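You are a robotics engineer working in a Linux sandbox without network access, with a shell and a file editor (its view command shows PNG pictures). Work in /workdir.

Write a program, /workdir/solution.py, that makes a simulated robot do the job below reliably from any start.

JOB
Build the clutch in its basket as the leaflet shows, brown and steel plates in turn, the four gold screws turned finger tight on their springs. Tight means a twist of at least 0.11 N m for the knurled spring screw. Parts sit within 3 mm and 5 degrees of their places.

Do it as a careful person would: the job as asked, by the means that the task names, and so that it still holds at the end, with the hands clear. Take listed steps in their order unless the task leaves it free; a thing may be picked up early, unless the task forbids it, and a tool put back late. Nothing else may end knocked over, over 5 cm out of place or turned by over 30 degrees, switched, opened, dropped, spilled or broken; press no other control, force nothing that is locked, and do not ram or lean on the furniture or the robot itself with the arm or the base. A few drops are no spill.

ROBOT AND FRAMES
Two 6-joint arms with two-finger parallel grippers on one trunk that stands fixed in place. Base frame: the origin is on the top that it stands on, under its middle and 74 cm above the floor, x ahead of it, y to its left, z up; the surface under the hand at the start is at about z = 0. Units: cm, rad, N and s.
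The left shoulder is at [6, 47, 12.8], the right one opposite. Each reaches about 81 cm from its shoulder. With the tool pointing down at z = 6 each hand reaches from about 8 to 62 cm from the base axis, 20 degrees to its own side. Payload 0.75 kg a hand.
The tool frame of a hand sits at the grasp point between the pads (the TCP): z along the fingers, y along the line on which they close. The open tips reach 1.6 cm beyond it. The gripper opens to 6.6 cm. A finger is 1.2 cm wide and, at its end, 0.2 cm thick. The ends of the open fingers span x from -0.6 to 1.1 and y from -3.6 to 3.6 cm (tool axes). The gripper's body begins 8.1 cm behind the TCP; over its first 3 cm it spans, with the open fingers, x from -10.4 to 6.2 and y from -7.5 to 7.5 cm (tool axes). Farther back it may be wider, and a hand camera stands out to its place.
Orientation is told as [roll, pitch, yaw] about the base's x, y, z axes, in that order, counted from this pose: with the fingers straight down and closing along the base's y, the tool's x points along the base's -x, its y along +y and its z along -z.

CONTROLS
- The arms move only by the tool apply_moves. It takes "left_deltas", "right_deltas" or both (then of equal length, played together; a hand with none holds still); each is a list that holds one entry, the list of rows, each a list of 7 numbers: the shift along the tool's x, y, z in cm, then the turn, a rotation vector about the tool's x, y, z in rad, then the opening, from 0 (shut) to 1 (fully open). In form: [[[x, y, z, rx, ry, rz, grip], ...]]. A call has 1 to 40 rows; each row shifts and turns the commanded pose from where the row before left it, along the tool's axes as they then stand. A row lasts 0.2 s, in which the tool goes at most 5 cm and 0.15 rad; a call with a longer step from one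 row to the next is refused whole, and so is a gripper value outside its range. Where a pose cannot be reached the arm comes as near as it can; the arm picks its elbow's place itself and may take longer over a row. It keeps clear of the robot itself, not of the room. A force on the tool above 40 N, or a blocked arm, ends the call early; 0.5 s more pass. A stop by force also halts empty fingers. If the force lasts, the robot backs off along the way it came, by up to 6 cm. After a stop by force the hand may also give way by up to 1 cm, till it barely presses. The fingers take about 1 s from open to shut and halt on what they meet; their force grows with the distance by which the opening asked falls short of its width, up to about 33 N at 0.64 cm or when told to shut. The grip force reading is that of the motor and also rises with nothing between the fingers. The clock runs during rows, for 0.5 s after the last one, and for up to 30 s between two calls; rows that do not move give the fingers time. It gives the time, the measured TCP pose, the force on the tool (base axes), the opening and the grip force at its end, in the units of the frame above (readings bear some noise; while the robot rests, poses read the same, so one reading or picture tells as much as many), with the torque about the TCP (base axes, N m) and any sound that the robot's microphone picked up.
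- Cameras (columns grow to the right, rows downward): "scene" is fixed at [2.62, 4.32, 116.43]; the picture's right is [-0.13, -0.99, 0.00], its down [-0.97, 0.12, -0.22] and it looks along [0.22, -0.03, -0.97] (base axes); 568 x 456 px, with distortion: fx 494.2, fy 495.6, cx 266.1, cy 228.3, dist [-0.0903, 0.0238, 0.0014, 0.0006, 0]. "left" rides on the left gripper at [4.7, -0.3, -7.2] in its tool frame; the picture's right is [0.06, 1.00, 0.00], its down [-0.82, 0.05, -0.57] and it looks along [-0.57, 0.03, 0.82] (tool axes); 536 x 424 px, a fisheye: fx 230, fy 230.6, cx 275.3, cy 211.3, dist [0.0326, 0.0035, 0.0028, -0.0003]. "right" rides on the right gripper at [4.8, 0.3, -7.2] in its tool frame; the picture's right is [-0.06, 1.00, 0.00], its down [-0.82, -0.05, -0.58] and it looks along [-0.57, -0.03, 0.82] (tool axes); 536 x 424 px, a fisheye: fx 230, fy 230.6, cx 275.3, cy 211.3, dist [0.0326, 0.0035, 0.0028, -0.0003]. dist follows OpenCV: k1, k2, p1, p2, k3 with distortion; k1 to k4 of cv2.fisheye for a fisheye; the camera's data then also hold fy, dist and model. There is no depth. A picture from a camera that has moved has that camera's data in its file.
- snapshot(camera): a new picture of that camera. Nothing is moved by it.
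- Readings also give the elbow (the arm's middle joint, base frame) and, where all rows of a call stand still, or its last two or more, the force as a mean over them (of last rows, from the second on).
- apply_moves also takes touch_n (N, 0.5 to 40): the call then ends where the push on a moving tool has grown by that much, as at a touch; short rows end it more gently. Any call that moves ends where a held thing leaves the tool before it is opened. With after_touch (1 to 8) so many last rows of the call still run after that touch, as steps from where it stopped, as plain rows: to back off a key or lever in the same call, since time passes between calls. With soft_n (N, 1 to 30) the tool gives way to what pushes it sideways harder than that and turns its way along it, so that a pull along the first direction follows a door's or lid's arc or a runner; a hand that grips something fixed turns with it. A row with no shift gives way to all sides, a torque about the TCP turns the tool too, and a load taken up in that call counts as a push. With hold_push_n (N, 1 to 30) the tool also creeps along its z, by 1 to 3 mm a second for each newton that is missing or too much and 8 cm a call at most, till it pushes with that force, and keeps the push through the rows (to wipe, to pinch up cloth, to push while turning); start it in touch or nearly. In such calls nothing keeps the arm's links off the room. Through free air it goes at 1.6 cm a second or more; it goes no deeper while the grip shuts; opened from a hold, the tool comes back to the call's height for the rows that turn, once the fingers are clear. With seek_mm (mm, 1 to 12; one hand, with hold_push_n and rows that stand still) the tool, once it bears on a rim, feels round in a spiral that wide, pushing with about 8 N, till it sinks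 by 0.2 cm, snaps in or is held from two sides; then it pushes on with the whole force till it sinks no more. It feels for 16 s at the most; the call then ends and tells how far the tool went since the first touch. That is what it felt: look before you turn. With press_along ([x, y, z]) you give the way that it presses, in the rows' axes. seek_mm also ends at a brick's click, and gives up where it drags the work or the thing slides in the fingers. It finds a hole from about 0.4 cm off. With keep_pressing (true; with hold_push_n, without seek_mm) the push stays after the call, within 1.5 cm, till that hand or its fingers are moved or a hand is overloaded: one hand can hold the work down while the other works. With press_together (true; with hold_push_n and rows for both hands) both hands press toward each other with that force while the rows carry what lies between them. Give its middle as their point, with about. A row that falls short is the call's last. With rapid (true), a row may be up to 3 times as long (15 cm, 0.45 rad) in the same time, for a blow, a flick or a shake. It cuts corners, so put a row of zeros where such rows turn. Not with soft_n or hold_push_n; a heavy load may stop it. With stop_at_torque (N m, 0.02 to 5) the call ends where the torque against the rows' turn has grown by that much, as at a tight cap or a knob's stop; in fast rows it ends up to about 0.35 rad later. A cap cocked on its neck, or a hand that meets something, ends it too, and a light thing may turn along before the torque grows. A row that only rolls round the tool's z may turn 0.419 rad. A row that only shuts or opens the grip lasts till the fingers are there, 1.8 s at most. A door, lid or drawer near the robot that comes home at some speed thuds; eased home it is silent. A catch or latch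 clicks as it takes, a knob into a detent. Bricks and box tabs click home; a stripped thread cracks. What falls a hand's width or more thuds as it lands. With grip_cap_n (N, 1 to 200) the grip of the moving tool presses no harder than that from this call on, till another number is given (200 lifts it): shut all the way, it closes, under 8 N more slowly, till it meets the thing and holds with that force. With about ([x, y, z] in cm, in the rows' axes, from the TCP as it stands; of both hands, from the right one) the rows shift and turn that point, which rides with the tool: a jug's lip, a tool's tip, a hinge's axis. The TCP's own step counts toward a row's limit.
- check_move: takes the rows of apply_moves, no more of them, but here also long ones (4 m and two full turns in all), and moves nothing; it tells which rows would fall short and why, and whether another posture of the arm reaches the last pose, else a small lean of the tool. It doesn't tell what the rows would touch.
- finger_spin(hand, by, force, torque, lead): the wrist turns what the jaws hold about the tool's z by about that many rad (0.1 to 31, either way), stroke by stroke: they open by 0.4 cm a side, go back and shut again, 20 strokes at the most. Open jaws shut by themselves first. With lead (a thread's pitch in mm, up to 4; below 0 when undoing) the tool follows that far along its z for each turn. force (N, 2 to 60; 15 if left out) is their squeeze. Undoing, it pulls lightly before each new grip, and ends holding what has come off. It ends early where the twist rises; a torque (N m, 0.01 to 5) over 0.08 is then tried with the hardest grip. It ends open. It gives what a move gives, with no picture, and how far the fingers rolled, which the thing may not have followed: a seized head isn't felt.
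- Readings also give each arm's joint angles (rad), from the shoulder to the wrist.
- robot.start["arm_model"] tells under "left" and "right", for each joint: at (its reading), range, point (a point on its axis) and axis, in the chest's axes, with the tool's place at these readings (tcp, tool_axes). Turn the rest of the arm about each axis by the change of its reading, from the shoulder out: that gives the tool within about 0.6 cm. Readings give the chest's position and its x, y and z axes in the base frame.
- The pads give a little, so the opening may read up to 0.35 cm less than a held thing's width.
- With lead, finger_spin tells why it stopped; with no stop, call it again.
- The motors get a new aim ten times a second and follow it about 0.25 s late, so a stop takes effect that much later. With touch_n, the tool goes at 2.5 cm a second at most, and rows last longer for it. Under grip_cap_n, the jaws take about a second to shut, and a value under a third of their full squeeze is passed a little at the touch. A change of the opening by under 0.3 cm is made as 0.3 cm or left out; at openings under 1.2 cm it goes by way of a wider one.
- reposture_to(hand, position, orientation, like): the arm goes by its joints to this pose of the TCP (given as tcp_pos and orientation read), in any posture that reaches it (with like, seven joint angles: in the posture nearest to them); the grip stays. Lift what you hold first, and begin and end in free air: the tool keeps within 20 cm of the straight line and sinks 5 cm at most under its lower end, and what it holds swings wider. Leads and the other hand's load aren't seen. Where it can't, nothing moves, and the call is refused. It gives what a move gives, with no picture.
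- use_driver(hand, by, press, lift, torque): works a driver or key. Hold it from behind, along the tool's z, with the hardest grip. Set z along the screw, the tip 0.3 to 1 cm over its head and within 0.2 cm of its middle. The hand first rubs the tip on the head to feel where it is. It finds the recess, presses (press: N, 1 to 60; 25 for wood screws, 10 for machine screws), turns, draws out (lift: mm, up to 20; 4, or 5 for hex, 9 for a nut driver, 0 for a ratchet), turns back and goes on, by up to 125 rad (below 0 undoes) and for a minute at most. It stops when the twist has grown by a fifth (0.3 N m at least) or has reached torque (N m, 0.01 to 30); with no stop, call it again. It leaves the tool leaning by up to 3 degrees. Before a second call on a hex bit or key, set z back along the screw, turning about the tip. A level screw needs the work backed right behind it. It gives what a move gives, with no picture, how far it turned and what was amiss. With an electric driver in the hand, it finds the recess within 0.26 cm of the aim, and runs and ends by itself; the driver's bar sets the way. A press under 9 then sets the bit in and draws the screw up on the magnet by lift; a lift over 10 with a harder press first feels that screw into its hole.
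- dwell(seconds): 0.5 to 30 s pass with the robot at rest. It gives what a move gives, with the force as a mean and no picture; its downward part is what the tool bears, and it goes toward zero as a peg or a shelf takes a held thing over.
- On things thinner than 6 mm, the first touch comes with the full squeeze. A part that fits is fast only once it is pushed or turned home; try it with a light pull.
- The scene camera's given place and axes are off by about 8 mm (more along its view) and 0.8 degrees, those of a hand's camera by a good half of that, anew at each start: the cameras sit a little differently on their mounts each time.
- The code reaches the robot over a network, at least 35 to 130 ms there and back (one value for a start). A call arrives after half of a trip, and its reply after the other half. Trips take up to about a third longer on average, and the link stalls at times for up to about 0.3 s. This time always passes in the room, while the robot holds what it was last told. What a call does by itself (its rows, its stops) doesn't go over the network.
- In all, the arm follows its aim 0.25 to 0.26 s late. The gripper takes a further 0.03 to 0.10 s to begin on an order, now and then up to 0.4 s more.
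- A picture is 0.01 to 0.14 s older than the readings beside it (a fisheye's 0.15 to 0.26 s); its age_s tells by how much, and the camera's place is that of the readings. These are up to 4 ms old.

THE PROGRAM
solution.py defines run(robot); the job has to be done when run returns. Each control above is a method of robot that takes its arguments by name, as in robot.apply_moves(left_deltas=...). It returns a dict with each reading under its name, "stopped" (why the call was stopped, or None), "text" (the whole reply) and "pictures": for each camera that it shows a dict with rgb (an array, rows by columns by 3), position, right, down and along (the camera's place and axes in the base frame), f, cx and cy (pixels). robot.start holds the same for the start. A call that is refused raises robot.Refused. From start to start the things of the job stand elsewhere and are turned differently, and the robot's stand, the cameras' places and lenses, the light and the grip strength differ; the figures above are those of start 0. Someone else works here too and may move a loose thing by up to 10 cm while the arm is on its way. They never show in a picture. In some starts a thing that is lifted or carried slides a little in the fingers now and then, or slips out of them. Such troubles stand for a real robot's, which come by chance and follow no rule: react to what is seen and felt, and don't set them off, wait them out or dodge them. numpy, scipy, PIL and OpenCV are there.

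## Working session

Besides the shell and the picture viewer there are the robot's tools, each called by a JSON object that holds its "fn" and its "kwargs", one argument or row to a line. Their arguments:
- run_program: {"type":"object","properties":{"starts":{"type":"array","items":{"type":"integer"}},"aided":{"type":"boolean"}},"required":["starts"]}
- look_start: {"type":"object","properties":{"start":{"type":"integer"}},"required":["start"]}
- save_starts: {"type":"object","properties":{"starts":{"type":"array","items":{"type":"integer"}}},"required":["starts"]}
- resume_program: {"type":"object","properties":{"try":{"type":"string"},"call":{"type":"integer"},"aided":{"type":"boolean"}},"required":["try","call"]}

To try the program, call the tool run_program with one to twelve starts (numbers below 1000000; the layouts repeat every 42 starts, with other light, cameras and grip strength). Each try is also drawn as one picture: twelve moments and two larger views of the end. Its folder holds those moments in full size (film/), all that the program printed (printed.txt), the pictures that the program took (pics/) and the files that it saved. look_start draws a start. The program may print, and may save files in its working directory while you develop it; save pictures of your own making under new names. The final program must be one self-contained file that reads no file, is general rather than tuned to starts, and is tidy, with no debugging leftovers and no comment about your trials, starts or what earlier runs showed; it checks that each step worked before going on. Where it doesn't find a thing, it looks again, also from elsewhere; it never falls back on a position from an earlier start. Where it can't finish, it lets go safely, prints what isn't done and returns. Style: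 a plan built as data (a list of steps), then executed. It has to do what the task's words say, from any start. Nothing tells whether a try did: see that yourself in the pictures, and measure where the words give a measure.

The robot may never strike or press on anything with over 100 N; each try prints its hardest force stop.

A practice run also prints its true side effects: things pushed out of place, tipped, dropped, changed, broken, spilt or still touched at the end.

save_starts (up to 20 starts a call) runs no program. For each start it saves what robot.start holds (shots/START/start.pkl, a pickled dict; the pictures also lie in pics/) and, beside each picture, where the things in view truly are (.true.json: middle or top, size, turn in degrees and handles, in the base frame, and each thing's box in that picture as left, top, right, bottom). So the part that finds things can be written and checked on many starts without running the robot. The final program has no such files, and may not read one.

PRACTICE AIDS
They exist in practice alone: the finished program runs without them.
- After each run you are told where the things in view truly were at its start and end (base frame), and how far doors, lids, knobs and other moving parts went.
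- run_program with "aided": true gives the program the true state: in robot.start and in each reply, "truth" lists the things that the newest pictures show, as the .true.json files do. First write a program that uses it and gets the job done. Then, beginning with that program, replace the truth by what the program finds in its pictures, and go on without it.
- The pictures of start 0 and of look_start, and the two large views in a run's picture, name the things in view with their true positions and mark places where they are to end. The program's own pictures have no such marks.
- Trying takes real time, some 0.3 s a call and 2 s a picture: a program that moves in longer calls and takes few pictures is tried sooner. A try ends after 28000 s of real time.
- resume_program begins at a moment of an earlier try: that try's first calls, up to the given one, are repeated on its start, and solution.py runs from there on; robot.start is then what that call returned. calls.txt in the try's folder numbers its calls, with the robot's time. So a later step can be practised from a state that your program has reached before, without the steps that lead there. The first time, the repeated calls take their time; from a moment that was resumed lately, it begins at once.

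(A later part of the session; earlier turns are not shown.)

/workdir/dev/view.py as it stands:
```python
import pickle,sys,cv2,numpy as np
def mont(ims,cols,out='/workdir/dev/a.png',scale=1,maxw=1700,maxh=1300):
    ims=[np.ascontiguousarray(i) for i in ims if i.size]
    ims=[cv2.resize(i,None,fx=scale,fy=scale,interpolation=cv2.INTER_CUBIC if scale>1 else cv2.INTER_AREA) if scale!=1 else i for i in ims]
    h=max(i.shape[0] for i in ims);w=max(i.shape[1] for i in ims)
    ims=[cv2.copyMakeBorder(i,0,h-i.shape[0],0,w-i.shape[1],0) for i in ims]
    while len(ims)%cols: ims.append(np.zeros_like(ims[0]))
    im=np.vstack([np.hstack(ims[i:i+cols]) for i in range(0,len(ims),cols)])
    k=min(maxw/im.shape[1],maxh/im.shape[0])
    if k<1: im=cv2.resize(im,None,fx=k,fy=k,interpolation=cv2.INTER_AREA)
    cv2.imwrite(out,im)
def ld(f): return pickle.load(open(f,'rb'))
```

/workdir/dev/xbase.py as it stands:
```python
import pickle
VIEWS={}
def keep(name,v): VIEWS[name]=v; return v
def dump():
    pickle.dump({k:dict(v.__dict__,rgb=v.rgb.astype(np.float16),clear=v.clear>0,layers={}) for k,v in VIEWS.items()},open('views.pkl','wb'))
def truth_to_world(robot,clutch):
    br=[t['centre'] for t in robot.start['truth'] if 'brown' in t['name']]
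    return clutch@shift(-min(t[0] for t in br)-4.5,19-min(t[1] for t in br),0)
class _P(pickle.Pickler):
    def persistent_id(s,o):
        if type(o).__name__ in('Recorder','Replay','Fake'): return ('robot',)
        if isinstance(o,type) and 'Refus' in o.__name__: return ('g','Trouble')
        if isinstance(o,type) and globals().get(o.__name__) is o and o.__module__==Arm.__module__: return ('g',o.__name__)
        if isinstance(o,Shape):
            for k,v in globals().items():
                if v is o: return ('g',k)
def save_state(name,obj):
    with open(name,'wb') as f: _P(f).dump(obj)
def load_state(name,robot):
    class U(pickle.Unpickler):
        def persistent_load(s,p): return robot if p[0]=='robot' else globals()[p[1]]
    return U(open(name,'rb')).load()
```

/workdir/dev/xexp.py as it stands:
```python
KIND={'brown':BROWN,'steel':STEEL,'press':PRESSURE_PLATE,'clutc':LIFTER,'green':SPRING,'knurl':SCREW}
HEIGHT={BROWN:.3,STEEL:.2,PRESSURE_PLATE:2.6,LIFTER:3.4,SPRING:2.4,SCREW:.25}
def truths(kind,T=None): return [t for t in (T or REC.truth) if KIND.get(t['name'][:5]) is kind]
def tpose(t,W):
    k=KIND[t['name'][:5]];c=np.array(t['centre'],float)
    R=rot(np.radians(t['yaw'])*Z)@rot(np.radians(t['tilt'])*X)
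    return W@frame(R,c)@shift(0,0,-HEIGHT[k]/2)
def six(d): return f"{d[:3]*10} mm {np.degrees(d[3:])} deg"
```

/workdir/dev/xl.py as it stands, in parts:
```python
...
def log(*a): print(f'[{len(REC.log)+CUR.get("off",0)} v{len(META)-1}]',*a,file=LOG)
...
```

```bash
cd /workdir/runs; awk '/===== screw 4/,/===== tightening screw 4/' 040_start60/log.txt | cut -c1-190
```

```text
[1130 v192] ===== screw 4 t 1963.7 cpu 105
[1136 v194] locate screw [ 23.1 -53.9   0.9] score 0.96 truth err [ 2.4 -0.1  1.4] tilt 180/179 yaw -43
[1136 v194] route 10.0 hand_to_hand
[1136 v194] PICK screw right [ 23.1 -53.9   0.9] slope 0.13 upper False table False open 2.2
[1140 v195] spot (0.9 0.6 2.2 mm|-0.5 0.8 -0.1) 0.96 0.96 n72 truth err [ 3.3 -0.8 -0.8] tilt 180/179 yaw -43
[1149 v195] TROUBLE the fingers missed the screw in ['fetch', 'g', 'pick', 'g', 'grasp'] 0.96 0.96 n72
[1152 v195] anchor left True moved [-2.1  1.7 -0.5]
[1159 v197] locate screw [ 23.1 -54.    0.9] score 0.97 truth err [ 2.2 -1.1  1.5] tilt 180/179 yaw -50
[1159 v197] route 10.2 hand_to_hand
[1159 v197] PICK screw right [ 23.1 -54.    0.9] slope 0.11 upper False table False open 2.2
[1163 v198] spot (0.5 1.2 1.8 mm|-0.3 0.5 -0.0) 0.97 0.97 n72 truth err [ 2.7 -2.3 -0.3] tilt 180/179 yaw -50
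[1170 v198] grasp right w 0.38 of 0.58 miss (-0.1 1.1 -0.2 mm|0.1 0.1 -0.1)
[1172 v199] hold (-0.5 0.2 1.0 mm|-0.4 -1.7 0.0) w 0.38 [9] max 0.84 n57 truth err [ 2.  -1.6  0.2] tilt 179/179 yaw -51
[1172 v199] HAND OVER at [ 40. -10.  17.] axis [0. 1. 0.]
[1174 v200] hold (0.2 -0.0 -0.4 mm|0.0 -0.2 -0.1) w 0.4 [9] max 0.97 n57 truth err [0.8 2.9 1.8] tilt 89/90 yaw -1
[1179 v201] spot (-0.2 -0.1 -0.5 mm|1.4 -1.3 -0.0) [26] max 0.82 n63 truth err [-0.3  1.4  1.6] tilt 89/91 yaw -1
[1181 v202] spot (0.7 0.4 0.7 mm|0.1 0.8 0.0) 0.86 0.86 n72 truth err [0.  2.  2.2] tilt 89/91 yaw -1
[1185 v202] grasp left w 1.46 of 1.62 miss (0.5 -0.2 -0.4 mm|-0.2 -0.2 -0.1)
[1192 v203] hold (0.4 -0.1 -2.0 mm|1.5 1.3 -0.7) w 1.46 [9] max 0.94 n65 truth err [ 0.9  0.5 -3.3] tilt 90/89 yaw -1
[1192 v203] INSERT left slope 0.43
[1194 v204] hold (0.2 0.0 -0.5 mm|0.0 0.6 -0.0) w 1.46 [9] max 0.88 n68 truth err [ 0.1 -0.9  0.6] tilt 0/1 yaw 170
[1194 v204]  clutch (0.4 -0.4 -0.4 mm|-0.0 -0.1 0.1) 0.93/0.93 n116 part at (0.8 -0.6 123.7 mm|-0.6 -0.1 0.1)
[1202 v205] hold (-0.1 0.1 0.1 mm|0.2 -0.5 -0.2) w 1.44 [9] max 0.93 n69 truth err [-0.2 -0.7  0.6] tilt 1/1 yaw 169
[1202 v205]  clutch (0.2 -0.1 -0.7 mm|-0.1 -0.1 0.1) 0.96/0.95 n108 part at (0.7 0.3 106.9 mm|0.8 0.0 -0.1)
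[1206 v206] hold (0.3 0.0 -0.4 mm|-0.3 6.1 0.1) w 1.44 [9] max 0.82 n67 truth err [-0.1 -0.1  0.2] tilt 6/6 yaw 169
[1206 v206]  clutch (0.3 -0.5 -0.3 mm|-0.1 -0.2 0.1) 0.93/0.94 n108 part at (0.9 -0.9 105.2 mm|-5.2 -2.6 0.3)
[1214 v207] hold (0.3 0.0 -0.3 mm|-1.7 -2.7 0.5) w 1.44 [9] max 0.84 n63 truth err [ 0.  -0.3  0.4] tilt 3/3 yaw 167
[1214 v207]  clutch (0.1 -0.3 -0.2 mm|-0.1 -0.0 -0.0) 0.93/0.93 n121 part at (-1.2 2.0 111.3 mm|1.5 2.9 -0.1)
[1221 v208] hold (0.1 0.0 -0.1 mm|0.5 0.3 -0.1) w 1.44 [9] max 0.87 n63 truth err [ 0.1 -0.1  0.5] tilt 1/1 yaw 167
[1221 v208]  clutch (0.3 -0.4 -0.2 mm|-0.0 -0.1 0.0) 0.94/0.94 n109 part at (-0.1 0.4 105.5 mm|0.6 -0.5 0.1)
[1228 v209] hold (-0.1 -0.0 0.2 mm|-0.1 -1.1 0.1) w 1.44 [9] max 0.90 n63 truth err [-0.  -0.4  0.9] tilt 1/2 yaw 167
[1228 v209]  clutch (0.3 -0.5 -0.5 mm|-0.1 -0.1 -0.0) 0.98/0.98 n100 part at (-0.2 2.0 102.0 mm|2.2 0.4 0.4)
[1235 v210] hold (-0.0 -0.1 -0.4 mm|0.1 5.9 0.0) w 1.44 [9] max 0.91 n61 truth err [ 0.5 -0.2  1. ] tilt 5/5 yaw 167
[1235 v210]  clutch (0.3 -0.2 -0.2 mm|-0.1 -0.2 -0.0) 0.94/0.93 n119 part at (1.5 -2.1 108.9 mm|-3.9 -3.0 0.2)
[1235 v210] TROUBLE the left arm cannot reach a pose in ['g', 'lower', 'go', 'g', 'move'] [9] max 0.91 n61
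[1240 v210] PUT DOWN at [12.   0.   1.1] lean 0.00
[1242 v211] hold (-0.1 0.1 0.1 mm|-0.3 -0.0 0.0) w 1.44 [9] max 0.92 n62 truth err [ 0.1 -0.7  1. ] tilt 1/0 yaw 107
[1257 v213] locate screw [11.9  0.1  1.9] score 0.89 truth err [-1.5 -0.5  1.8] tilt 0/2 yaw 106
[1257 v213] route 0.5 direct
[1257 v213] PICK screw right [11.9  0.1  1.9] slope 0.03 upper True table False open 3.2
[1261 v214] spot (0.4 0.5 -1.4 mm|0.2 -0.3 0.0) 0.83 0.84 n63 truth err [-0.8 -0.6  0.4] tilt 0/1 yaw 106
[1267 v214] grasp right w 1.44 of 1.62 miss (0.8 0.8 -1.3 mm|0.4 0.2 -0.3)
[1269 v215] hold (0.0 0.3 0.7 mm|-0.2 1.4 -0.1) w 1.44 [9] max 0.87 n56 truth err [-0.5 -0.6  0.1] tilt 0/0 yaw 106
[1269 v215] INSERT right slope 0.03
[1272 v216] hold (-0.1 -0.2 0.5 mm|-0.8 1.1 0.0) w 1.44 [9] max 0.89 n55 truth err [-0.1  0.2  0.8] tilt 0/1 yaw -29
[1272 v216]  clutch (-0.0 -0.2 0.1 mm|0.0 0.2 0.1) 0.94/0.94 n154 part at (-1.7 -1.5 121.5 mm|0.4 1.0 -0.3)
[1280 v217] hold (-0.2 -0.0 0.3 mm|0.2 -1.0 0.0) w 1.44 [9] max 0.89 n54 truth err [-0.6 -0.6  1.4] tilt 1/0 yaw -29
[1280 v217]  clutch (-0.1 -0.5 -0.0 mm|0.1 0.1 0.1) 0.95/0.97 n117 part at (1.2 1.0 106.2 mm|-0.0 -0.4 -0.0)
[1282 v218] hold (-0.1 -0.0 0.2 mm|-0.1 -0.0 -0.0) w 1.44 [9] max 0.88 n55 truth err [-0.5 -0.5  1.4] tilt 1/0 yaw -29
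[1282 v218]  clutch (-0.2 -0.2 -0.3 mm|0.0 0.1 0.0) 0.94/0.94 n121 part at (0.4 -0.2 107.5 mm|-0.1 -0.3 -0.0)
[1284 v219] hold (-0.1 -0.0 0.4 mm|-0.5 0.6 -0.0) w 1.44 [9] max 0.95 n55 truth err [-0.1 -0.2  1.6] tilt 1/1 yaw -29
[1284 v219]  clutch (-0.1 -0.5 -0.1 mm|0.0 0.1 0.0) 0.95/0.95 n122 part at (-0.3 0.4 107.5 mm|0.3 0.7 0.1)
[1290 v220] hold (-0.1 -0.0 0.1 mm|0.2 -0.0 0.0) w 1.44 [9] max 0.96 n55 truth err [0.5 0.2 2.1] tilt 1/1 yaw -29
[1290 v220]  clutch (-0.1 -0.3 -0.1 mm|0.1 0.2 0.1) 0.95/0.95 n119 part at (0.0 -0.4 106.0 mm|-0.1 0.5 -0.2)
[1293 v220] press (-0.2 -0.2 1.3 mm|-0.5 -0.6 0.8) None
[1294 v221] hold (0.5 -0.0 1.3 mm|-0.1 -0.8 -0.0) w 1.44 [9] max 0.82 n55 truth err [ 0.1 -0.3  2. ] tilt 0/1 yaw -29
[1294 v221]  clutch (-0.3 -0.4 0.1 mm|-0.0 0.2 0.0) 0.96/0.96 n110 part at (-0.0 0.0 100.7 mm|-0.6 0.3 -0.7)
[1294 v221] lowered False
[1297 v222] hold (-0.2 -0.0 0.0 mm|-0.4 -1.0 0.0) w 1.44 [9] max 0.84 n56 truth err [0.2 0.  1.8] tilt 0/0 yaw -30
[1297 v222]  clutch (0.1 -0.5 -0.1 mm|-0.1 0.1 0.0) 0.92/0.92 n135 part at (0.9 0.5 114.7 mm|-0.2 -0.4 -0.7)
[1303 v223] hold (-0.3 -0.1 0.5 mm|0.8 1.3 0.0) w 1.44 [9] max 0.89 n55 truth err [ 0.8 -0.2  2.3] tilt 2/3 yaw -29
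[1303 v223]  clutch (-0.3 -0.7 0.1 mm|-0.0 0.2 0.0) 0.96/0.96 n124 part at (0.7 0.4 107.0 mm|-2.3 1.4 0.0)
[1310 v224] hold (0.6 0.2 -0.7 mm|-0.6 0.8 -0.1) w 1.44 [9] max 0.84 n56 truth err [ 0.2 -0.5  1.5] tilt 1/1 yaw -29
[1310 v224]  clutch (-0.1 -0.5 -0.1 mm|0.1 0.1 0.0) 0.89/0.89 n127 part at (-1.9 -1.8 105.4 mm|0.2 1.2 -0.0)
[1315 v225] hold (-0.2 -0.1 0.4 mm|0.2 -0.4 0.0) w 1.44 [9] max 0.89 n55 truth err [ 0.6 -0.6  2.3] tilt 2/1 yaw -29
[1315 v225]  clutch (-0.0 -0.5 -0.1 mm|0.0 0.2 0.1) 0.95/0.95 n117 part at (0.2 0.0 107.3 mm|0.6 0.1 0.2)
[1318 v225] press (-0.4 -0.0 0.8 mm|0.2 1.2 0.4) None
[1319 v226] hold (0.7 -0.0 1.2 mm|0.2 1.7 0.0) w 1.44 [9] max 0.84 n55 truth err [ 0.5 -0.3  2.5] tilt 0/1 yaw -31
[1319 v226]  clutch (-0.1 -0.3 0.1 mm|0.1 0.3 0.0) 0.98/0.98 n109 part at (-0.0 0.1 101.3 mm|0.1 0.6 -0.7)
[1319 v226] lowered False
[1322 v227] hold (-0.2 0.0 0.3 mm|-0.6 0.1 -0.1) w 1.44 [9] max 0.85 n54 truth err [ 0.3 -0.2  2.6] tilt 1/1 yaw -31
[1322 v227]  clutch (0.1 0.1 0.5 mm|0.1 0.0 0.1) 0.91/0.91 n129 part at (1.0 1.0 116.8 mm|0.9 0.8 -0.6)
[1326 v228] hold (0.0 0.0 0.0 mm|0.3 -0.2 0.0) w 1.44 [9] max 0.95 n55 truth err [ 0.1 -0.1  3. ] tilt 1/0 yaw -30
[1326 v228]  clutch (0.0 -0.3 -0.1 mm|0.0 0.1 0.1) 0.94/0.93 n117 part at (-0.1 0.2 107.9 mm|-0.1 -0.5 -0.1)
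[1330 v228] press (-0.0 0.1 -0.0 mm|0.1 -0.2 0.7) None
[1331 v229] hold (0.7 -0.2 -0.0 mm|-0.8 0.8 0.0) w 1.46 [9] max 0.89 n55 truth err [ 0.5 -0.5  2.6] tilt 0/1 yaw -31
[1331 v229]  clutch (-0.2 -0.5 -0.0 mm|0.0 0.2 0.1) 0.94/0.94 n106 part at (0.2 0.0 101.5 mm|-0.2 0.8 -0.5)
[1331 v229] lowered False
[1333 v229] TROUBLE the screw does not go in in ['carry_out', 'advance', 'pass_on', 'g', 'insert'] [9] max 0.89 n55
[1336 v229] anchor left True moved [-2.5  0.8 -1.7]
[1337 v229] INSERT right slope 0.09
[1339 v230] hold (0.3 0.1 -0.9 mm|0.9 -0.3 0.0) w 1.44 [9] max 0.91 n55 truth err [-0.1 -0.1  1.6] tilt 1/1 yaw -105
[1339 v230]  clutch (-0.2 0.1 0.1 mm|0.1 -0.0 0.1) 0.95/0.96 n144 part at (0.2 1.0 124.3 mm|-0.8 0.6 0.0)
[1345 v231] hold (0.1 0.1 -0.2 mm|0.0 0.3 -0.0) w 1.44 [9] max 0.91 n55 truth err [-0.1 -0.2  1.2] tilt 1/0 yaw -105
[1345 v231]  clutch (-0.2 0.2 -0.1 mm|0.1 -0.1 0.1) 0.98/0.98 n117 part at (0.2 -0.2 107.0 mm|-0.0 0.3 -0.4)
[1348 v231] press (-0.2 0.3 0.2 mm|1.9 -0.0 -0.3) None
[1349 v232] hold (-0.6 0.1 -0.1 mm|0.5 -0.6 0.0) w 1.44 [9] max 0.93 n55 truth err [-0.1 -0.1  1.2] tilt 0/1 yaw -105
[1349 v232]  clutch (-0.3 -0.1 -0.1 mm|0.0 0.0 0.0) 0.99/0.99 n100 part at (0.1 0.0 100.0 mm|-0.0 -0.8 0.4)
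[1349 v232] lowered True
[1355 v233]  clutch (-0.2 0.1 0.3 mm|0.0 -0.1 0.1) 0.97/0.97 n153
[1355 v233] settled (-0.1 -0.1 1.7 mm|0.6 0.2 -0.0) 0.89 0.89 n63 truth err [-0.  -0.2  1.7] tilt 0/1 yaw -105
[1355 v233] ===== tightening screw 4 t 2389.8 cpu 124
```

```bash
cd /workdir/runs; for s in 174571 61; do echo $s; awk '/===== screw 4/,/===== tightening screw 4/' 040_start$s/log.txt | cut -c1-170; done; cat ../dev/lib.py | head -60
```

```text
174571
[1094 v203] ===== screw 4 t 1842.4 cpu 107
[1100 v205] locate screw [11.9  0.1  0.9] score 0.85 truth err [-1.   0.4 -0.7] tilt 97/97 yaw 0
[1100 v205] route 11.2 hand_to_hand
[1100 v205] PICK screw left [11.9  0.1  0.9] slope 0.28 upper False table False open 2.2
[1106 v206] spot (-1.0 -2.3 -0.2 mm|0.6 -1.2 -0.0) 0.76 0.76 n72 truth err [ 0.3 -0.4  1.3] tilt 97/95 yaw 0
[1107 v206] anchor left True moved [ 0.3 -1.8 -1.1]
[1114 v206] grasp left w 0.37 of 0.58 miss (-1.6 1.1 -2.9 mm|0.3 0.2 -0.3)
[1116 v207] hold (-0.0 0.1 0.5 mm|-0.1 0.6 0.1) w 0.37 [9] max 0.81 n77 truth err [-0.6  0.1  1.5] tilt 99/96 yaw -9
[1116 v207] HAND OVER at [30. 10. 17.] axis [-0.4 -0.4  0.8]
[1118 v208] hold (0.1 -0.1 0.1 mm|0.1 -0.3 -0.3) w 0.37 [9] max 0.83 n77 truth err [0.4 0.5 1.4] tilt 35/33 yaw 50
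[1124 v209] spot (1.9 0.2 0.2 mm|-3.4 4.6 -0.1) [26] max 0.97 n63 truth err [-0.5  0.3  1.7] tilt 35/38 yaw 50
[1127 v210] spot (-0.5 -0.2 -1.6 mm|-0.8 1.7 -0.0) 0.89 0.90 n62 truth err [0.6 0.1 1.8] tilt 35/40 yaw 50
[1133 v210] grasp right w 1.45 of 1.62 miss (0.2 0.0 -0.7 mm|0.6 -1.1 0.2)
[1134 v210] anchor left True moved [-0.6  0.4 -2.2]
[1140 v211] hold (-1.0 -0.1 -0.2 mm|0.7 -3.1 -0.0) w 1.45 [9] max 0.84 n55 truth err [-1.1  0.5  0.7] tilt 36/37 yaw 50
[1140 v211] INSERT right slope 0.08
[1142 v212] hold (-0.1 -0.1 -0.0 mm|0.3 0.7 -0.0) w 1.45 [9] max 0.80 n55 truth err [-0.4  0.8  0.7] tilt 2/1 yaw 65
[1142 v212]  clutch (-0.2 0.2 -0.4 mm|-0.1 0.0 0.0) 0.93/0.92 n169 part at (-0.4 -0.5 123.8 mm|0.7 -0.1 0.1)
[1147 v213] hold (0.1 0.0 -0.2 mm|-0.6 -2.7 0.0) w 1.45 [9] max 0.86 n56 truth err [-0.4 -0.4  1.4] tilt 2/3 yaw 65
[1147 v213]  clutch (0.1 0.0 -0.3 mm|0.0 -0.0 -0.1) 0.96/0.96 n123 part at (-0.5 -0.3 106.5 mm|-2.6 0.9 0.1)
[1151 v214] hold (0.1 0.0 -0.0 mm|0.1 3.3 0.0) w 1.45 [9] max 0.79 n56 truth err [-0.6  0.8  0.4] tilt 0/3 yaw 65
[1151 v214]  clutch (-0.5 0.3 -0.6 mm|0.1 0.1 -0.0) 0.95/0.95 n131 part at (0.6 0.7 106.8 mm|2.9 -1.6 -0.0)
[1154 v215] hold (0.0 -0.0 -0.1 mm|0.4 -3.1 -0.0) w 1.45 [9] max 0.88 n56 truth err [-0.5  0.6  1. ] tilt 3/3 yaw 65
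[1154 v215]  clutch (-0.1 0.3 -0.5 mm|0.1 -0.0 0.0) 0.93/0.93 n128 part at (-0.5 -0.6 106.2 mm|-2.7 2.2 0.0)
[1160 v216] hold (0.3 0.2 -0.7 mm|0.0 1.6 0.0) w 1.45 [9] max 0.80 n56 truth err [ 0.2  0.8 -0.3] tilt 0/1 yaw 65
[1160 v216]  clutch (0.2 0.1 -0.5 mm|-0.0 0.0 -0.0) 0.93/0.93 n132 part at (-0.0 0.8 105.9 mm|1.3 -0.7 0.1)
[1165 v217] hold (-0.2 -0.1 0.5 mm|-1.0 -1.9 0.0) w 1.45 [9] max 0.84 n56 truth err [-0.2  0.6  0.3] tilt 1/1 yaw 65
[1165 v217]  clutch (-0.1 0.6 -0.3 mm|0.1 0.0 -0.0) 0.91/0.91 n129 part at (-0.2 -0.8 107.4 mm|-1.1 -0.5 0.1)
[1169 v218] hold (0.1 0.0 -0.3 mm|0.3 1.5 -0.0) w 1.45 [9] max 0.84 n55 truth err [0.2 0.3 0. ] tilt 1/1 yaw 65
[1169 v218]  clutch (-0.0 0.2 -0.5 mm|0.1 -0.0 -0.0) 0.94/0.94 n134 part at (0.2 1.3 106.3 mm|0.6 -1.0 -0.0)
[1176 v218] press (0.0 0.1 0.8 mm|0.7 -1.4 1.7) None
[1177 v219] hold (-0.4 0.0 1.7 mm|2.3 4.5 -0.1) w 1.45 [9] max 0.79 n56 truth err [-0.   0.5  1.2] tilt 0/6 yaw 72
[1177 v219]  clutch (-0.1 0.4 -0.2 mm|0.1 0.0 0.0) 0.96/0.96 n108 part at (0.1 0.5 100.2 mm|5.5 -2.0 -1.5)
[1177 v219] lowered True
[1183 v220]  clutch (0.2 -0.2 -0.2 mm|-0.2 0.1 0.0) 0.96/0.95 n166
[1183 v220] settled (0.3 0.3 -0.1 mm|0.8 -0.9 -0.0) 0.86 0.86 n63 truth err [ 0.3  0.2 -0.1] tilt 0/1 yaw 71
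[1183 v220] ===== tightening screw 4 t 1996.1 cpu 117
61
[1048 v188] ===== screw 4 t 1832.7 cpu 104
[1054 v190] locate screw [11.8  0.2  0.8] score 0.87 truth err [-0.8  0.2 -1.1] tilt 97/97 yaw 78
[1054 v190] route 11.4 hand_to_hand
[1054 v190] PICK screw left [11.8  0.2  0.8] slope 0.28 upper False table False open 2.2
[1060 v191] spot (-0.1 -1.5 0.1 mm|-1.0 -1.0 -0.2) 0.73 0.73 n103 truth err [ 0.3 -0.2 -0.3] tilt 97/97 yaw 78
[1069 v191] grasp left w 0.39 of 0.58 miss (0.4 -1.0 -2.3 mm|0.3 0.2 0.1)
[1070 v191] TROUBLE the left arm was stopped: stopped in row 7 (left hand): the held thing left the tool; the commanded pose is now the measured one in ['rise', 'g', 'mov
[1098 v197] loose [('screw', 11.8, 0.2, 0.9)] fixtures ['Leaflet', 'Rest', 'Rest', 'Rest', 'Rest', 'Rest', 'Rack']
[1106 v199] locate screw [11.8  0.1  0.7] score 0.95 truth err [-0.9 -1.3  0. ] tilt 180/179 yaw 85
[1106 v199] route 8.6 hand_to_hand
[1106 v199] PICK screw left [11.8  0.1  0.7] slope 0.01 upper False table False open 2.2
[1110 v200] spot (-1.0 0.3 0.3 mm|-0.7 1.0 -0.0) 0.85 0.83 n78 truth err [ 0.  -1.  -0.3] tilt 180/179 yaw 85
[1116 v200] grasp left w 0.39 of 0.58 miss (0.0 0.3 0.2 mm|-0.8 0.1 0.2)
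[1118 v201] hold (0.8 0.0 -0.4 mm|0.3 -0.7 -0.0) w 0.39 [9] max 0.82 n59 truth err [ 1.5 -1.6 -1.6] tilt 179/178 yaw 84
[1118 v201] HAND OVER at [40. 10. 24.] axis [ 0. -1.  0.]
[1120 v202] hold (-0.3 -0.1 0.4 mm|1.0 -0.3 0.0) w 0.39 [9] max 0.80 n61 truth err [ 1.  -2.3  1.6] tilt 90/91 yaw 3
[1126 v203] spot (-0.8 1.7 -2.9 mm|0.2 0.8 0.0) [26] max 0.86 n72 truth err [1.8 0.6 0.9] tilt 90/91 yaw 4
[1128 v204] spot (0.4 0.4 0.2 mm|1.1 -0.6 -0.0) 0.84 0.84 n62 truth err [0.5 0.4 0.6] tilt 90/90 yaw 4
[1131 v204] grasp right w 1.47 of 1.62 miss (-0.7 -0.1 1.3 mm|-0.1 -0.0 -0.2)
[1132 v204] anchor left False moved [0. 0. 0.]
[1136 v204] anchor left False moved [0. 0. 0.]
[1140 v205] hold (0.2 0.2 -0.2 mm|-0.7 -0.6 -0.0) w 1.47 [9] max 0.89 n56 truth err [ 0.2 -0.4  0.2] tilt 90/90 yaw 5
[1140 v205] INSERT right slope 0.02
[1142 v206] hold (-0.1 -0.0 -0.1 mm|-0.5 -2.4 0.1) w 1.47 [9] max 0.88 n57 truth err [ 0.7 -0.   1. ] tilt 1/3 yaw -23
[1142 v206]  clutch (-0.0 0.3 -0.1 mm|-0.0 0.1 0.1) 0.94/0.92 n156 part at (4.3 -3.3 121.9 mm|-0.7 2.4 -0.2)
[1146 v207] hold (-0.0 0.1 0.2 mm|-0.1 1.5 -0.1) w 1.47 [9] max 0.84 n57 truth err [0.3 0.4 0.7] tilt 2/1 yaw -23
[1146 v207]  clutch (0.1 0.1 -0.0 mm|-0.1 0.1 0.1) 0.93/0.93 n122 part at (-0.0 0.2 106.4 mm|-0.1 -1.5 -0.2)
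[1149 v207] press (-0.2 -0.1 1.0 mm|-0.1 -0.8 2.0) None
[1150 v208] hold (-0.0 -0.3 0.1 mm|1.0 -2.4 -0.0) w 1.47 [9] max 0.78 n55 truth err [0.7 0.3 0.2] tilt 0/1 yaw -21
[1150 v208]  clutch (0.1 0.1 -0.2 mm|0.0 0.2 0.1) 0.91/0.92 n107 part at (0.2 0.2 99.2 mm|0.5 0.5 -1.8)
[1150 v208] lowered True
[1156 v209]  clutch (0.0 -0.4 -0.0 mm|-0.1 0.1 0.0) 0.98/0.98 n164
[1156 v209] settled (0.2 -0.1 1.6 mm|-0.3 -1.4 -0.0) 0.87 0.84 n63 truth err [ 0.2 -0.1  1.7] tilt 0/1 yaw -20
[1156 v209] ===== tightening screw 4 t 2052.7 cpu 119
import glob,pickle,sys,json,time
sys.path.insert(0,'/workdir/dev')
from view import mont,ld
for _f in sorted(glob.glob('/workdir/src/*.py')): exec(compile(open(_f).read(),_f,'exec'),globals())
np.set_printoptions(precision=3,suppress=True,linewidth=160)
def read_tool(r,h): return frame(Rotation.from_euler('xyz',r[h+'_orientation']).as_matrix()@np.diag([-1.,1,-1]),r[h+'_tcp_pos'])
def read_cam(p): return frame(squared_up(np.array([p['right'],p['down'],p['along']]).T),p['position'])
def overlay(v,pts,sc=3,pad=12,gam=.8,cols=((0,255,0),(255,0,255),(0,255,255),(255,255,0))):
    im=cv2.resize((255*np.clip(v.rgb[:,:,::-1]/255.,0,1)**gam).astype(np.uint8),None,fx=sc,fy=sc,interpolation=cv2.INTER_CUBIC)
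    if not isinstance(pts,list): pts=[pts]
    al=[]
    for k,P in enumerate(pts):
        if not len(P): continue
        uv=v.project(P);al.append(uv)
        for p in (uv+.5)*sc-.5: cv2.circle(im,tuple(np.round(p).astype(int)),1,cols[k%len(cols)],-1)
    if pad is None or not al: return im[::-1,::-1]
    uv=np.vstack(al);a=np.maximum((uv.min(0)-pad)*sc,0).astype(int);b=((uv.max(0)+pad)*sc).astype(int)
    return im[a[1]:b[1],a[0]:b[0]][::-1,::-1]
def unpack(r):
    if isinstance(r,str): return r
    r=dict(r)
    if r.get('pictures'): r['pictures']={k:{**p,'rgb':cv2.imdecode(p['rgb'],-1)} for k,p in r['pictures'].items()}
    return r
class EndOfReplay(BaseException): pass
class Replay:
    class Refused(Exception): pass
    def __init__(s,d,stop=None):
        d=sorted(glob.glob(f'/workdir/runs/{d}*'))[0] if '/' not in d else d
        st,s.log=ld(d+'/rec.pkl'); s.start=unpack(st); s.i=0; s.stop=stop; s.truth=s.start.get('truth'); s.t=0; s.dir=d
    def __getattr__(s,name):
        def call(**kw):
            if s.i>=len(s.log) or s.i==s.stop: raise EndOfReplay()
            n,k,r=s.log[s.i]
            if n!=name or (k.keys()!=kw.keys()) or k.get('camera')!=kw.get('camera'): raise EndOfReplay(f'diverged at {s.i}: {n} vs {name}')
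            s.i+=1
            if isinstance(r,str): raise s.Refused(r)
            s.t=r.get('t',s.t)
            if r.get('truth'): s.truth=r['truth']
            return unpack(r)
        return call
def bgr(v,gam=.8): return (255*np.clip(v.rgb[::-1,::-1,::-1]/255.,0,1)**gam).astype(np.uint8)
def load_views(d):
    out={}
    for k,x in ld(sorted(glob.glob(f'/workdir/runs/{d}*'))[0]+'/views.pkl').items():
        v=View.__new__(View);v.__dict__.update(x);v.layers={};v.rgb=v.rgb.astype(np.float32);v.clear=v.field=v.clear.astype(np.float32);v.opening=0;out[k]=v
    return out
def ortho(v,x0,x1,y0,y1,z,res=.05,gam=.8):
    g=np.stack(np.meshgrid(np.arange(x1,x0,-res),np.arange(y1,y0,-res),[z],indexing='ij'),-1)[:,:,0]
    im=v.sample(v.rgb,v.project(g),cv2.INTER_CUBIC);return (255*np.clip(im[:,:,::-1]/255.,0,1)**gam).astype(np.uint8)
exec(open('/workdir/dev/xbase.py').read());exec(open('/workdir/dev/xexp.py').read())
NAMED={p.name:p for p in PARTS};NAMED.update(Clutch=CLUTCH,Rest=REST,Rack=RACK,Leaflet=LEAFLET)
class Run:
    def __init__(s,d):
        s.dir=sorted(glob.glob(f'/workdir/runs/{d}*'))[0];s.meta=ld(s.dir+'/meta.pkl');s.start,s.log=ld(s.dir+'/rec.pkl')
        from truth import things
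        s.s=int(s.dir.split('start')[1].split('_')[0])%42;br=[t['centre'] for t in things(s.s) if 'brown' in t['name']]
        c=[p for n,p,_ in s.meta[-1]['things'] if n=='Clutch'][0];s.clutch=c;c=c@yawed(wrapped(heading(c),np.pi/2)-heading(c));s.W=c@shift(-min(t[0] for t in br)-4.5,19-min(t[1] for t in br),0)
    def view(s,i):
        m=s.meta[i];r=s.log[m['call']][2] if m['call']>=0 and s.log[m['call']][0]=='snapshot' else s.start
        v=View(unpack(r)['pictures'][m['side']],m['pose'],m['white']);v.tool,v.angles=m['tool'],m['angles'];mask_hand(v,v.tool,m['opening']);v.m=m;v.index=i;return v
```

```bash
cd /workdir/dev; cat > t33.py <<'E'
import glob,re
rows=[]
for f in sorted(glob.glob('/workdir/runs/0[34]*/log.txt')):
    if int(f.split('/')[3][:3])<32: continue
    L=open(f).read().split('\n');step=''
    for i,l in enumerate(L):
        if '=====' in l: step=l.split('===== ')[1].split(' t ')[0]
        if step.startswith('screw') and 'lowered' in l and 'part at' in L[i-1] and 'truth err' in L[i-2]:
            p=[float(x) for x in re.findall(r'-?\d+\.\d*',L[i-1].split('part at')[1])]
            cl=[float(x) for x in re.findall(r'-?\d+\.\d*',L[i-1].split('clutch')[1])][:3]
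            e=[float(x) for x in re.findall(r'-?\d+\.\d*',L[i-2].split('truth err')[1].split(']')[0])]
            rows.append((f.split('/')[3],step,'True' in l,p,e[2],p[2]+cl[2]-e[2]))
import numpy as np
print(len(rows),sum(not r[2] for r in rows))
for r in rows:
    if not r[2] or r[5]>100.0: print(r[0],r[1],r[2],r[3],'err',r[4],'true %.1f'%r[5])
h=np.array([r[3][2] for r in rows if r[2]]);print(np.percentile(h,[0,5,25,50,75,95,100]))
h=np.array([r[5] for r in rows if r[2]]);print(np.percentile(h,[0,5,25,50,75,95,100]))
h=np.array([r[4] for r in rows]);print(np.percentile(h,[0,5,25,50,75,95,100]))
E
python t33.py; grep -h TROUBLE ../runs/03[2-8]*/log.txt ../runs/040*/log.txt | sed 's/^\[[^]]*\] TROUBLE //; s/ in \[.*//' | cut -c1-90 | sort | uniq -c | sort -rn; ls ../runs/03[2-8]*/log.txt ../runs/040*/log.txt | wc -l
```

```text
155 7
036_start221 screw 4 False [2.4, -1.5, 100.2, -0.4, 1.1, -1.2] err 0.3 true 98.3
036_start221 screw 4 False [3.3, -0.9, 100.4, -2.5, -0.6, 0.5] err -0.2 true 98.6
036_start733 screw 1 False [4.7, -10.0, 97.0, -22.2, -14.5, 2.1] err 1.2 true 95.9
037_start1224 screw 1 False [1.8, -2.6, 97.3, -2.7, -1.1, -0.1] err -1.6 true 98.7
040_start60 screw 4 False [-0.0, 0.0, 100.7, -0.6, 0.3, -0.7] err 2.0 true 98.8
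040_start60 screw 4 False [-0.0, 0.1, 101.3, 0.1, 0.6, -0.7] err 2.5 true 98.9
040_start60 screw 4 False [0.2, 0.0, 101.5, -0.2, 0.8, -0.5] err 2.6 true 98.9
[ 97.     97.835  98.5    99.1    99.5   100.    100.5  ]
[98.5 98.7 98.7 98.8 98.8 98.9 99.8]
[-2.3 -1.3 -0.5  0.1  0.5  1.2  2.6]
     55 the left arm was stopped: stopped in row 3 (left hand): the torque grew by the amount aske
     45 the right arm was stopped: stopped in row 3 (right hand): the torque grew by the amount as
     32 the right arm cannot reach a pose
     19 the left arm was stopped: stopped in row 4 (left hand): the torque grew by the amount aske
     11 the screw has swung in the fingers
     11 the fingers missed the screw
     10 the right arm was stopped: stopped in row 4 (right hand): the torque grew by the amount as
     10 the left arm cannot reach a pose
      7 the right arm was stopped: stopped in row 2 (right hand): the torque grew by the amount as
      6 the steel plate is not where it was
      6 the spring is not where it was
      6 the pressure plate is not where it was
      6 the lifter is not where it was
      6 the left arm was stopped: stopped in row 5 (left hand): the torque grew by the amount aske
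      5 the right arm was stopped: stopped in row 5 (right hand): the torque grew by the amount as
      5 the left arm was stopped: stopped in row 6 (left hand): the torque grew by the amount aske
      5 the left arm was stopped: stopped in row 6 (left hand): the held thing left the tool; the 
      4 the screw's head slid out of the fingers
      4 the screw is not where it was
      3 the right arm was stopped: stopped in row 13 (right hand): the torque grew by the amount a
      3 the left arm was stopped: stopped in row 7 (left hand): the torque grew by the amount aske
      2 the left arm was stopped: stopped in row 2 (left hand): the torque grew by the amount aske
      2 the left arm was stopped: stopped in row 13 (left hand): the torque grew by the amount ask
      2 the left arm was stopped: stopped in row 1 (left hand): the held thing left the tool; the 
      2 the left arm fell short of its aim
      2 the brown plate is not in its place
      1 the spring does not go in
      1 the screw does not go in
      1 the right arm was stopped: stopped in row 9 (right hand): the held thing left the tool; th
      1 the right arm was stopped: stopped in row 8 (right hand): the held thing left the tool; th
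      1 the right arm was stopped: stopped in row 7 (right hand): the torque grew by the amount as
      1 the right arm was stopped: stopped in row 6 (right hand): the torque grew by the amount as
      1 the right arm was stopped: stopped in row 12 (right hand): the held thing left the tool; t
      1 the lifter does not go in
      1 the left arm was stopped: stopped in row 9 (left hand): the held thing left the tool; the 
      1 the left arm was stopped: stopped in row 8 (left hand): the torque grew by the amount aske
      1 the left arm was stopped: stopped in row 8 (left hand): the held thing left the tool; the 
      1 the left arm was stopped: stopped in row 7 (left hand): the held thing left the tool; the 
      1 the left arm was stopped: stopped in row 4 (left hand): the held thing left the tool; the 
      1 the left arm was stopped: stopped in row 16 (left hand): the held thing left the tool; the
      1 the left arm was stopped: stopped in row 14 (left hand): the held thing left the tool; the
      1 the left arm was stopped: stopped in row 13 (left hand): the held thing left the tool; the
      1 the left arm was stopped: stopped in row 12 (left hand): the held thing left the tool; the
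      1 the left arm was stopped: stopped in row 11 (left hand): the held thing left the tool; the
      1 the fingers missed the brown plate
39
```

```bash
cd /workdir; cat src/22_parts.py; sed -n 1,91p src/25_clutch.py | head -60
```

```text
# ---------------------------------------------------------------- the parts (z is up as they are built in)

POSTS = 1.905 * np.array([[1, 1], [-1, 1], [-1, -1], [1, -1]])


@dataclass(eq=False)
class Grip:
    """A way to hold a part: the tool's pose in the part's frame."""
    pose: np.ndarray
    width: float
    cost: float
    upper: bool = True
    on_table: bool = False


def both_ways(*slants):
    return (0.0, *slants, *np.negative(slants))


class Part(Shape):
    """A loose part. Its first solid has its main colour; stances are the leans at which it stays put."""
    stances = (0.0,)
    squeeze, coloured = 200, 1.0

    def __init__(self):
        super().__init__()
        self.symmetries = [yawed(2 * np.pi * k / (self.folds or 24)) for k in range(self.folds or 24)]
        self.hull = Balls.at(np.vstack([arc(solid.radius, z, 8 + 2 * int(solid.radius)).points
                                        for solid in self.solids for z in (solid.low, solid.high)]))
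        main = self.solids[0]
        self.face = arc(max(main.radius - 0.58, (main.radius + main.bore) / 2), main.high, 37).points
        self.grips = list(self.list_grips())

    def clear_support(self, held):
        """The support of a fit in the fingers above which no other pose need be tried."""
        return 0.6

    def is_steady(self, pose):
        return min(abs(lean(pose) - stance) for stance in self.stances) < 0.15

    def lowest(self, pose):
        """The height of its lowest point."""
        return pose[2, 3] + min(z * pose[2, 2] - solid.radius * np.sin(lean(pose)) for solid in self.solids for z in (solid.low, solid.high))


class Plate(Part):
    """Its circles are those on its face: the radius, and how much an edge and its colour count there."""
    grain, margin, border, unlike, guesses, edge_share, least_score = 0.3, 0.7, 1.5, 0.2, 4, 0.33, 0.5
    leads, reaches = arc(4.5, 0, 4).points, (8, 5, 3, 2, 1.5)
    axes = np.array([Z] + [rot(turn * Z) @ rot(tilt * X) @ Z for tilt, count in ((0.11, 6), (0.22, 12), (0.36, 14))
                           for turn in np.arange(count) * 2 * np.pi / count])

    def footprint(self, points):
        return self.solids[0].distance(points + self.core)


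class Ring(Plate):
    """It is pinched across its band, at one of its holds: angle, inner and outer radius, cost."""
    INNER, OUTER = 4.33, 5.5
    circles = (3.7, 0, -0.5), (INNER, 0.5, 0), (4.92, -1, 1), (OUTER, 0.5, 0), (6.1, 0, -0.5)

    def list_grips(self):
        for angle, inner, outer, cost in self.holds:
            for side in (-np.pi / 2, np.pi / 2):
                def pinch(slant, tips):
                    return yawed(angle) @ frame(hand_axes(side, slant), ((inner + outer) / 2, 0, tips)) @ frame(at=-TIP)

                for slant in (*both_ways(0.15, 0.3), 0.45, 0.6):
                    yield Grip(pinch(slant, -0.15), outer - inner, cost + 2 * abs(slant))
                for slant in both_ways(0.1):
                    yield Grip(pinch(slant, 0.5 * abs(slant)), outer - inner, cost + 4 + 20 * abs(slant), on_table=True)


class BrownPlate(Ring):
    name, folds, core, colours, coloured = "brown plate", 8, 0.15 * Z, (brown, grey), 0.65
    solids = Tube(Ring.OUTER, 0, 0.3, Ring.INNER), Lugs(6.3, 0.04, 0.26, 5.5, folds=8, half=0.59)
    holds = (0, Ring.INNER, 6.3, 0), (np.pi / 8, Ring.INNER, Ring.OUTER, 1)
    band = arc(5.52, 0.3, 5, 0.25).around(8, np.pi / 8) + arc(Ring.INNER, 0.3, 48).reversed()
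    tabs = (line((6.3, -0.59, 0.26), (6.3, 0.59, 0.26), 4) + line((6.3, 0.59, 0.26), (5.5, 0.59, 0.26), 3, 0.25).mirrored()).around(8)

    def edges(self, eye):
        return [(self.band, None), (self.tabs, None)]


class SteelPlate(Ring):
    name, folds, core, colours = "steel plate", 6, 0.1 * Z, (grey, grey)
    solids = Tube(Ring.OUTER, 0, 0.2, Ring.INNER), Lugs(4.4, 0, 0.2, 3.95, folds=6, phase=np.pi / 6, half=0.5)
    holds = (*((angle, Ring.INNER, Ring.OUTER, abs(angle)) for angle in both_ways(np.pi / 12)), (np.pi / 6, 3.95, Ring.OUTER, 1))
    band = arc(Ring.OUTER, 0.2, 56) + arc(Ring.INNER, 0.2, 6, 0.36).around(6).reversed()
    teeth = (line((3.95, 0.5, 0.2), (3.95, -0.5, 0.2), 4) + line((4.33, 0.5, 0.2), (3.95, 0.5, 0.2), 2, 0.35).mirrored()).around(6, np.pi / 6)

    def edges(self, eye):
        return [(self.band, None), (self.teeth, None)]


class PressurePlate(Plate):
    name, folds, core, colours = "pressure plate", 4, 0.6 * Z, (grey, grey)
    solids = disc, boss = Tube(5.5, 0, 0.8), Tube(1.29, 0.8, 2.6)
    circles = (4.0, -0.5, 0.5), (4.92, -0.5, 0.5), (5.5, 1, 0), (6.3, 0, -1)
    holes = arc(0.61, 0.8, 14, centre=POSTS[0]).around(4) + arc(0.67, 2.6, 14)

    def edges(self, eye):
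        return [(self.disc.edges(eye, 48), None), (self.boss.edges(eye, 20), None), (self.holes, darker_inside)]

    def list_grips(self):
        for azimuth in np.arange(6) * np.pi / 12:
            for slant in (*both_ways(0.12, 0.3), 0.45, 0.6, 0.75):
                yield Grip(frame(hand_axes(azimuth, slant), 1.8 * Z) @ frame(at=-PAD), 2 * self.boss.radius, 1.5 * abs(slant - 0.1))


class SmallPart(Part):
    """It is round and has two holds, an upper and a lower one: the solid and the height of the pads."""
    grain, margin, border, unlike, guesses, edge_share, least_score = 0.17, 0.35, 1.5, 0.45, 36, 0.5, 0.3
    folds, leads, reaches = 0, np.zeros((1, 3)), (2.5, 2, 1.5)
    axes = np.array([rot(turn * Z) @ rot(tilt * X) @ Z for tilt in np.linspace(0, np.pi, 11)
                     for turn in np.linspace(0, 2 * np.pi, max(1, round(18 * np.sin(tilt))), endpoint=False)])

    def footprint(self, points):
        return np.linalg.norm(points, axis=-1) - 0.85

    def list_grips(self):
        for (solid, height), way in zip(self.holds, (1, -1)):
            wider = [other for other in self.solids if other.radius > solid.radius]
            for slant in both_ways(0.12, 0.3, 0.45, 0.6, 0.75, 0.9, 1.1, 1.33, 1.57):
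                for z in np.arange(height, solid.high + 0.2 if way > 0 else solid.low - 0.2, 0.05 * way):
                    pose = frame(hand_axes(0, slant + np.pi * (way < 0)), z * Z) @ frame(at=-PAD)
                    if all(other.distance(fingers(2 * solid.radius).moved(pose).centres).min() > 0.2 for other in wider):
                        yield Grip(pose, 2 * solid.radius, abs(slant - 0.1) + 3 * abs(z - height), way > 0)
                        break


class Lifter(SmallPart):
    name, core, colours, stances = "lifter", 1.9 * Z, (grey, grey, grey), (0.0, 1.88)
    solids = pin, flange, stem = Tube(0.58, 1.65, 3.22), Tube(1.11, 1.43, 1.65), Tube(0.37, 0, 1.43)
    holds = (pin, 2.75), (stem, 0.7)

    def edges(self, eye):
        tip = arc(0.457, 3.42, 16)
        return [(self.stem.edges(eye, 12) + self.flange.thin_edges(eye, 32) + self.pin.edges(eye, 20) + tip, None)]


class Spring(SmallPart):
    name, core, colours, stances, squeeze = "spring", 1.2 * Z, (green,), (0.0, np.pi / 2), 15
    solids = coil, = Tube(0.85, 0.06, 2.34, 0.62),
    holds = (coil, 1.75), (coil, 0.45)
    axes = SmallPart.axes[SmallPart.axes[:, 2] > -0.01]

    def __init__(self):
        super().__init__()
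        self.symmetries += [turn @ frame(DOWN, 2 * self.core) for turn in self.symmetries]

    def edges(self, eye):
        (top, top_bore), (bottom, bottom_bore) = wire_ring(eye, 0.727, 0.126, 2.22, 1), wire_ring(eye, 0.727, 0.126, 0.18, -1)
        return [(top + bottom + flanks(eye, 0.854, 0.15, 2.25, 8), green_ends), (top_bore + bottom_bore, None)]


class Screw(SmallPart):
    name, core, colours, stances = "screw", 0.6 * Z, (gold, gold, grey), (np.pi, 1.69, 0.0)
    solids = head, flange, shank = Tube(0.81, 0.15, 1.35), Tube(0.95, 0, 0.15), Tube(0.29, -1.1, 0)
    holds, leads = ((head, 0.75), (shank, -0.6)), np.array([[0, 0, shank.low]])

    def clear_support(self, held):
        return 0.45 if held[2, 2] > 0.7 else 0.7

    def edges(self, eye):
        knurl = replace(self.head, radius=0.78)
        head = knurl.rim(eye, knurl.high, 28) + flanks(eye, knurl.radius, knurl.low, knurl.high, 7)
        flange = (arc(0.945, 0, 32), gold_ends) if eye[2] > 0 else (self.flange.thin_edges(eye, 32), None)
        return [(head + self.shank.edges(eye, 16), None), flange]


BROWN, STEEL, PRESSURE_PLATE, LIFTER, SPRING, SCREW = BrownPlate(), SteelPlate(), PressurePlate(), Lifter(), Spring(), Screw()
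PARTS = PRESSURE_PLATE, BROWN, STEEL, SPRING, SCREW, LIFTER
# ---------------------------------------------------------------- the clutch and what stands round it

TABLE = (0, -64), (74, 64)
POST_TOP, POST_RADIUS = 9.05, 0.56
BASE_HALF, BASE_TOP, BASKET_TOP, HUB_TOP, HUB_FLANGE, SHAFT_TOP = 8.48, 1.2, 6.8, 6.3, 4.7, 5.67


class Clutch(Shape):
    """The empty basket and hub on their blue base; the origin is on the table under the middle."""
    CELL, HALF = 0.05, 9.0
    solids = (
        Block((0, 0, BASE_TOP / 2), (BASE_HALF, BASE_HALF, BASE_TOP / 2)), Lugs(10.95, 0, 1.75, 9.9, folds=4, phase=np.pi / 4),
        Tube(7.1, 0, 2.6), Tube(6.07, 0, 4.2), Tube(5.38, 0, HUB_FLANGE), Tube(1.3, 0, 5.27), Tube(0.88, 0, SHAFT_TOP),
        Lugs(6.07, 0, BASKET_TOP, 5.6, folds=8, phase=np.pi / 8, half=1.55),
        Tube(3.73, 0, HUB_TOP, 3.34), Lugs(4.06, 0, HUB_TOP, 3.4, folds=6, half=1.34),
        *(Tube(POST_RADIUS, 0, POST_TOP, centre=post) for post in POSTS))
    base = line((BASE_HALF, -BASE_HALF, BASE_TOP), (BASE_HALF, BASE_HALF, BASE_TOP), 24, 0.03).around(4)
    holes = arc(0.285, POST_TOP, 12, centre=POSTS[0]).around(4)
    details = joined([
        arc(0.604, 1.36, 10, centre=(7.38, 7.38)).around(4),
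        arc(0.55, 8.96, 14, centre=POSTS[0]).around(4),
        line((6.011, 0.985, BASKET_TOP), (5.624, 2.329, BASKET_TOP), 4).mirrored().around(8),
        arc(3.34, HUB_TOP, 40),
        arc(3.73, HUB_TOP, 3, 0.12).around(6, np.pi / 6),
        line((4.058, 0, HUB_TOP), (3.846, 1.334, HUB_TOP), 3, 0.2).mirrored().around(6),
        arc(5.38, HUB_FLANGE, 40),
        arc(0.883, SHAFT_TOP, 14),
        line((1.39, 0, 5.27), (0.695, 1.204, 5.27), 3, 0.2).around(6)])
    bare_metal = (arc(3.55, HUB_TOP, 40) + arc(5.85, BASKET_TOP, 3, 0.14).around(8, np.pi / 8) + arc(4.8, HUB_FLANGE, 40)).points

    def __init__(self):
        super().__init__()
        ticks = np.arange(-self.HALF, self.HALF + self.CELL / 2, self.CELL)
        tops = [solid.high * (solid.distance(lattice(ticks, ticks, [solid.high - 0.1])[:, :, 0]) < 0) for solid in self.solids]
        self.relief = ndimage.grey_erosion(np.max(tops, 0), size=3)

    def inside(self, points):
        cells = np.clip(np.rint((points[..., :2] + self.HALF) / self.CELL).astype(int), 0, len(self.relief) - 1)
        return points[..., 2] < self.relief[cells[..., 0], cells[..., 1]] - 0.02

    def edges(self, eye):
        sides = joined([flanks(eye, POST_RADIUS, 6.0, 8.6, 5, centre) for centre in POSTS])
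        return [(self.base, blue_inside), (self.holes, darker_inside), (self.details + sides, None)]


class Rest(Shape):
    """Two wooden rails on a board, on which a plate is laid out."""
    rails = [Block((x, 0, 0.65), (0.39, 6.42, 0.65)) for x in (-2.72, 2.72)]
    solids = (*rails, Block((0, 0, 0.15), (3.3, 6.42, 0.15)), Tube(0.6, 0, 0.85))
    colours, border, turns, reaches, most = (light_wood,), 1.0, np.arange(36) * np.pi / 36, (4, 3, 2), 5

    def footprint(self, points):
        return np.minimum(*(rail.distance(points + rail.centre[2] * Z) for rail in self.rails))

    def edges(self, eye):
        return [(joined([rail.top(0.6) for rail in self.rails]), None)]


class Rack(Shape):
    """A wooden bar with five holes."""
```

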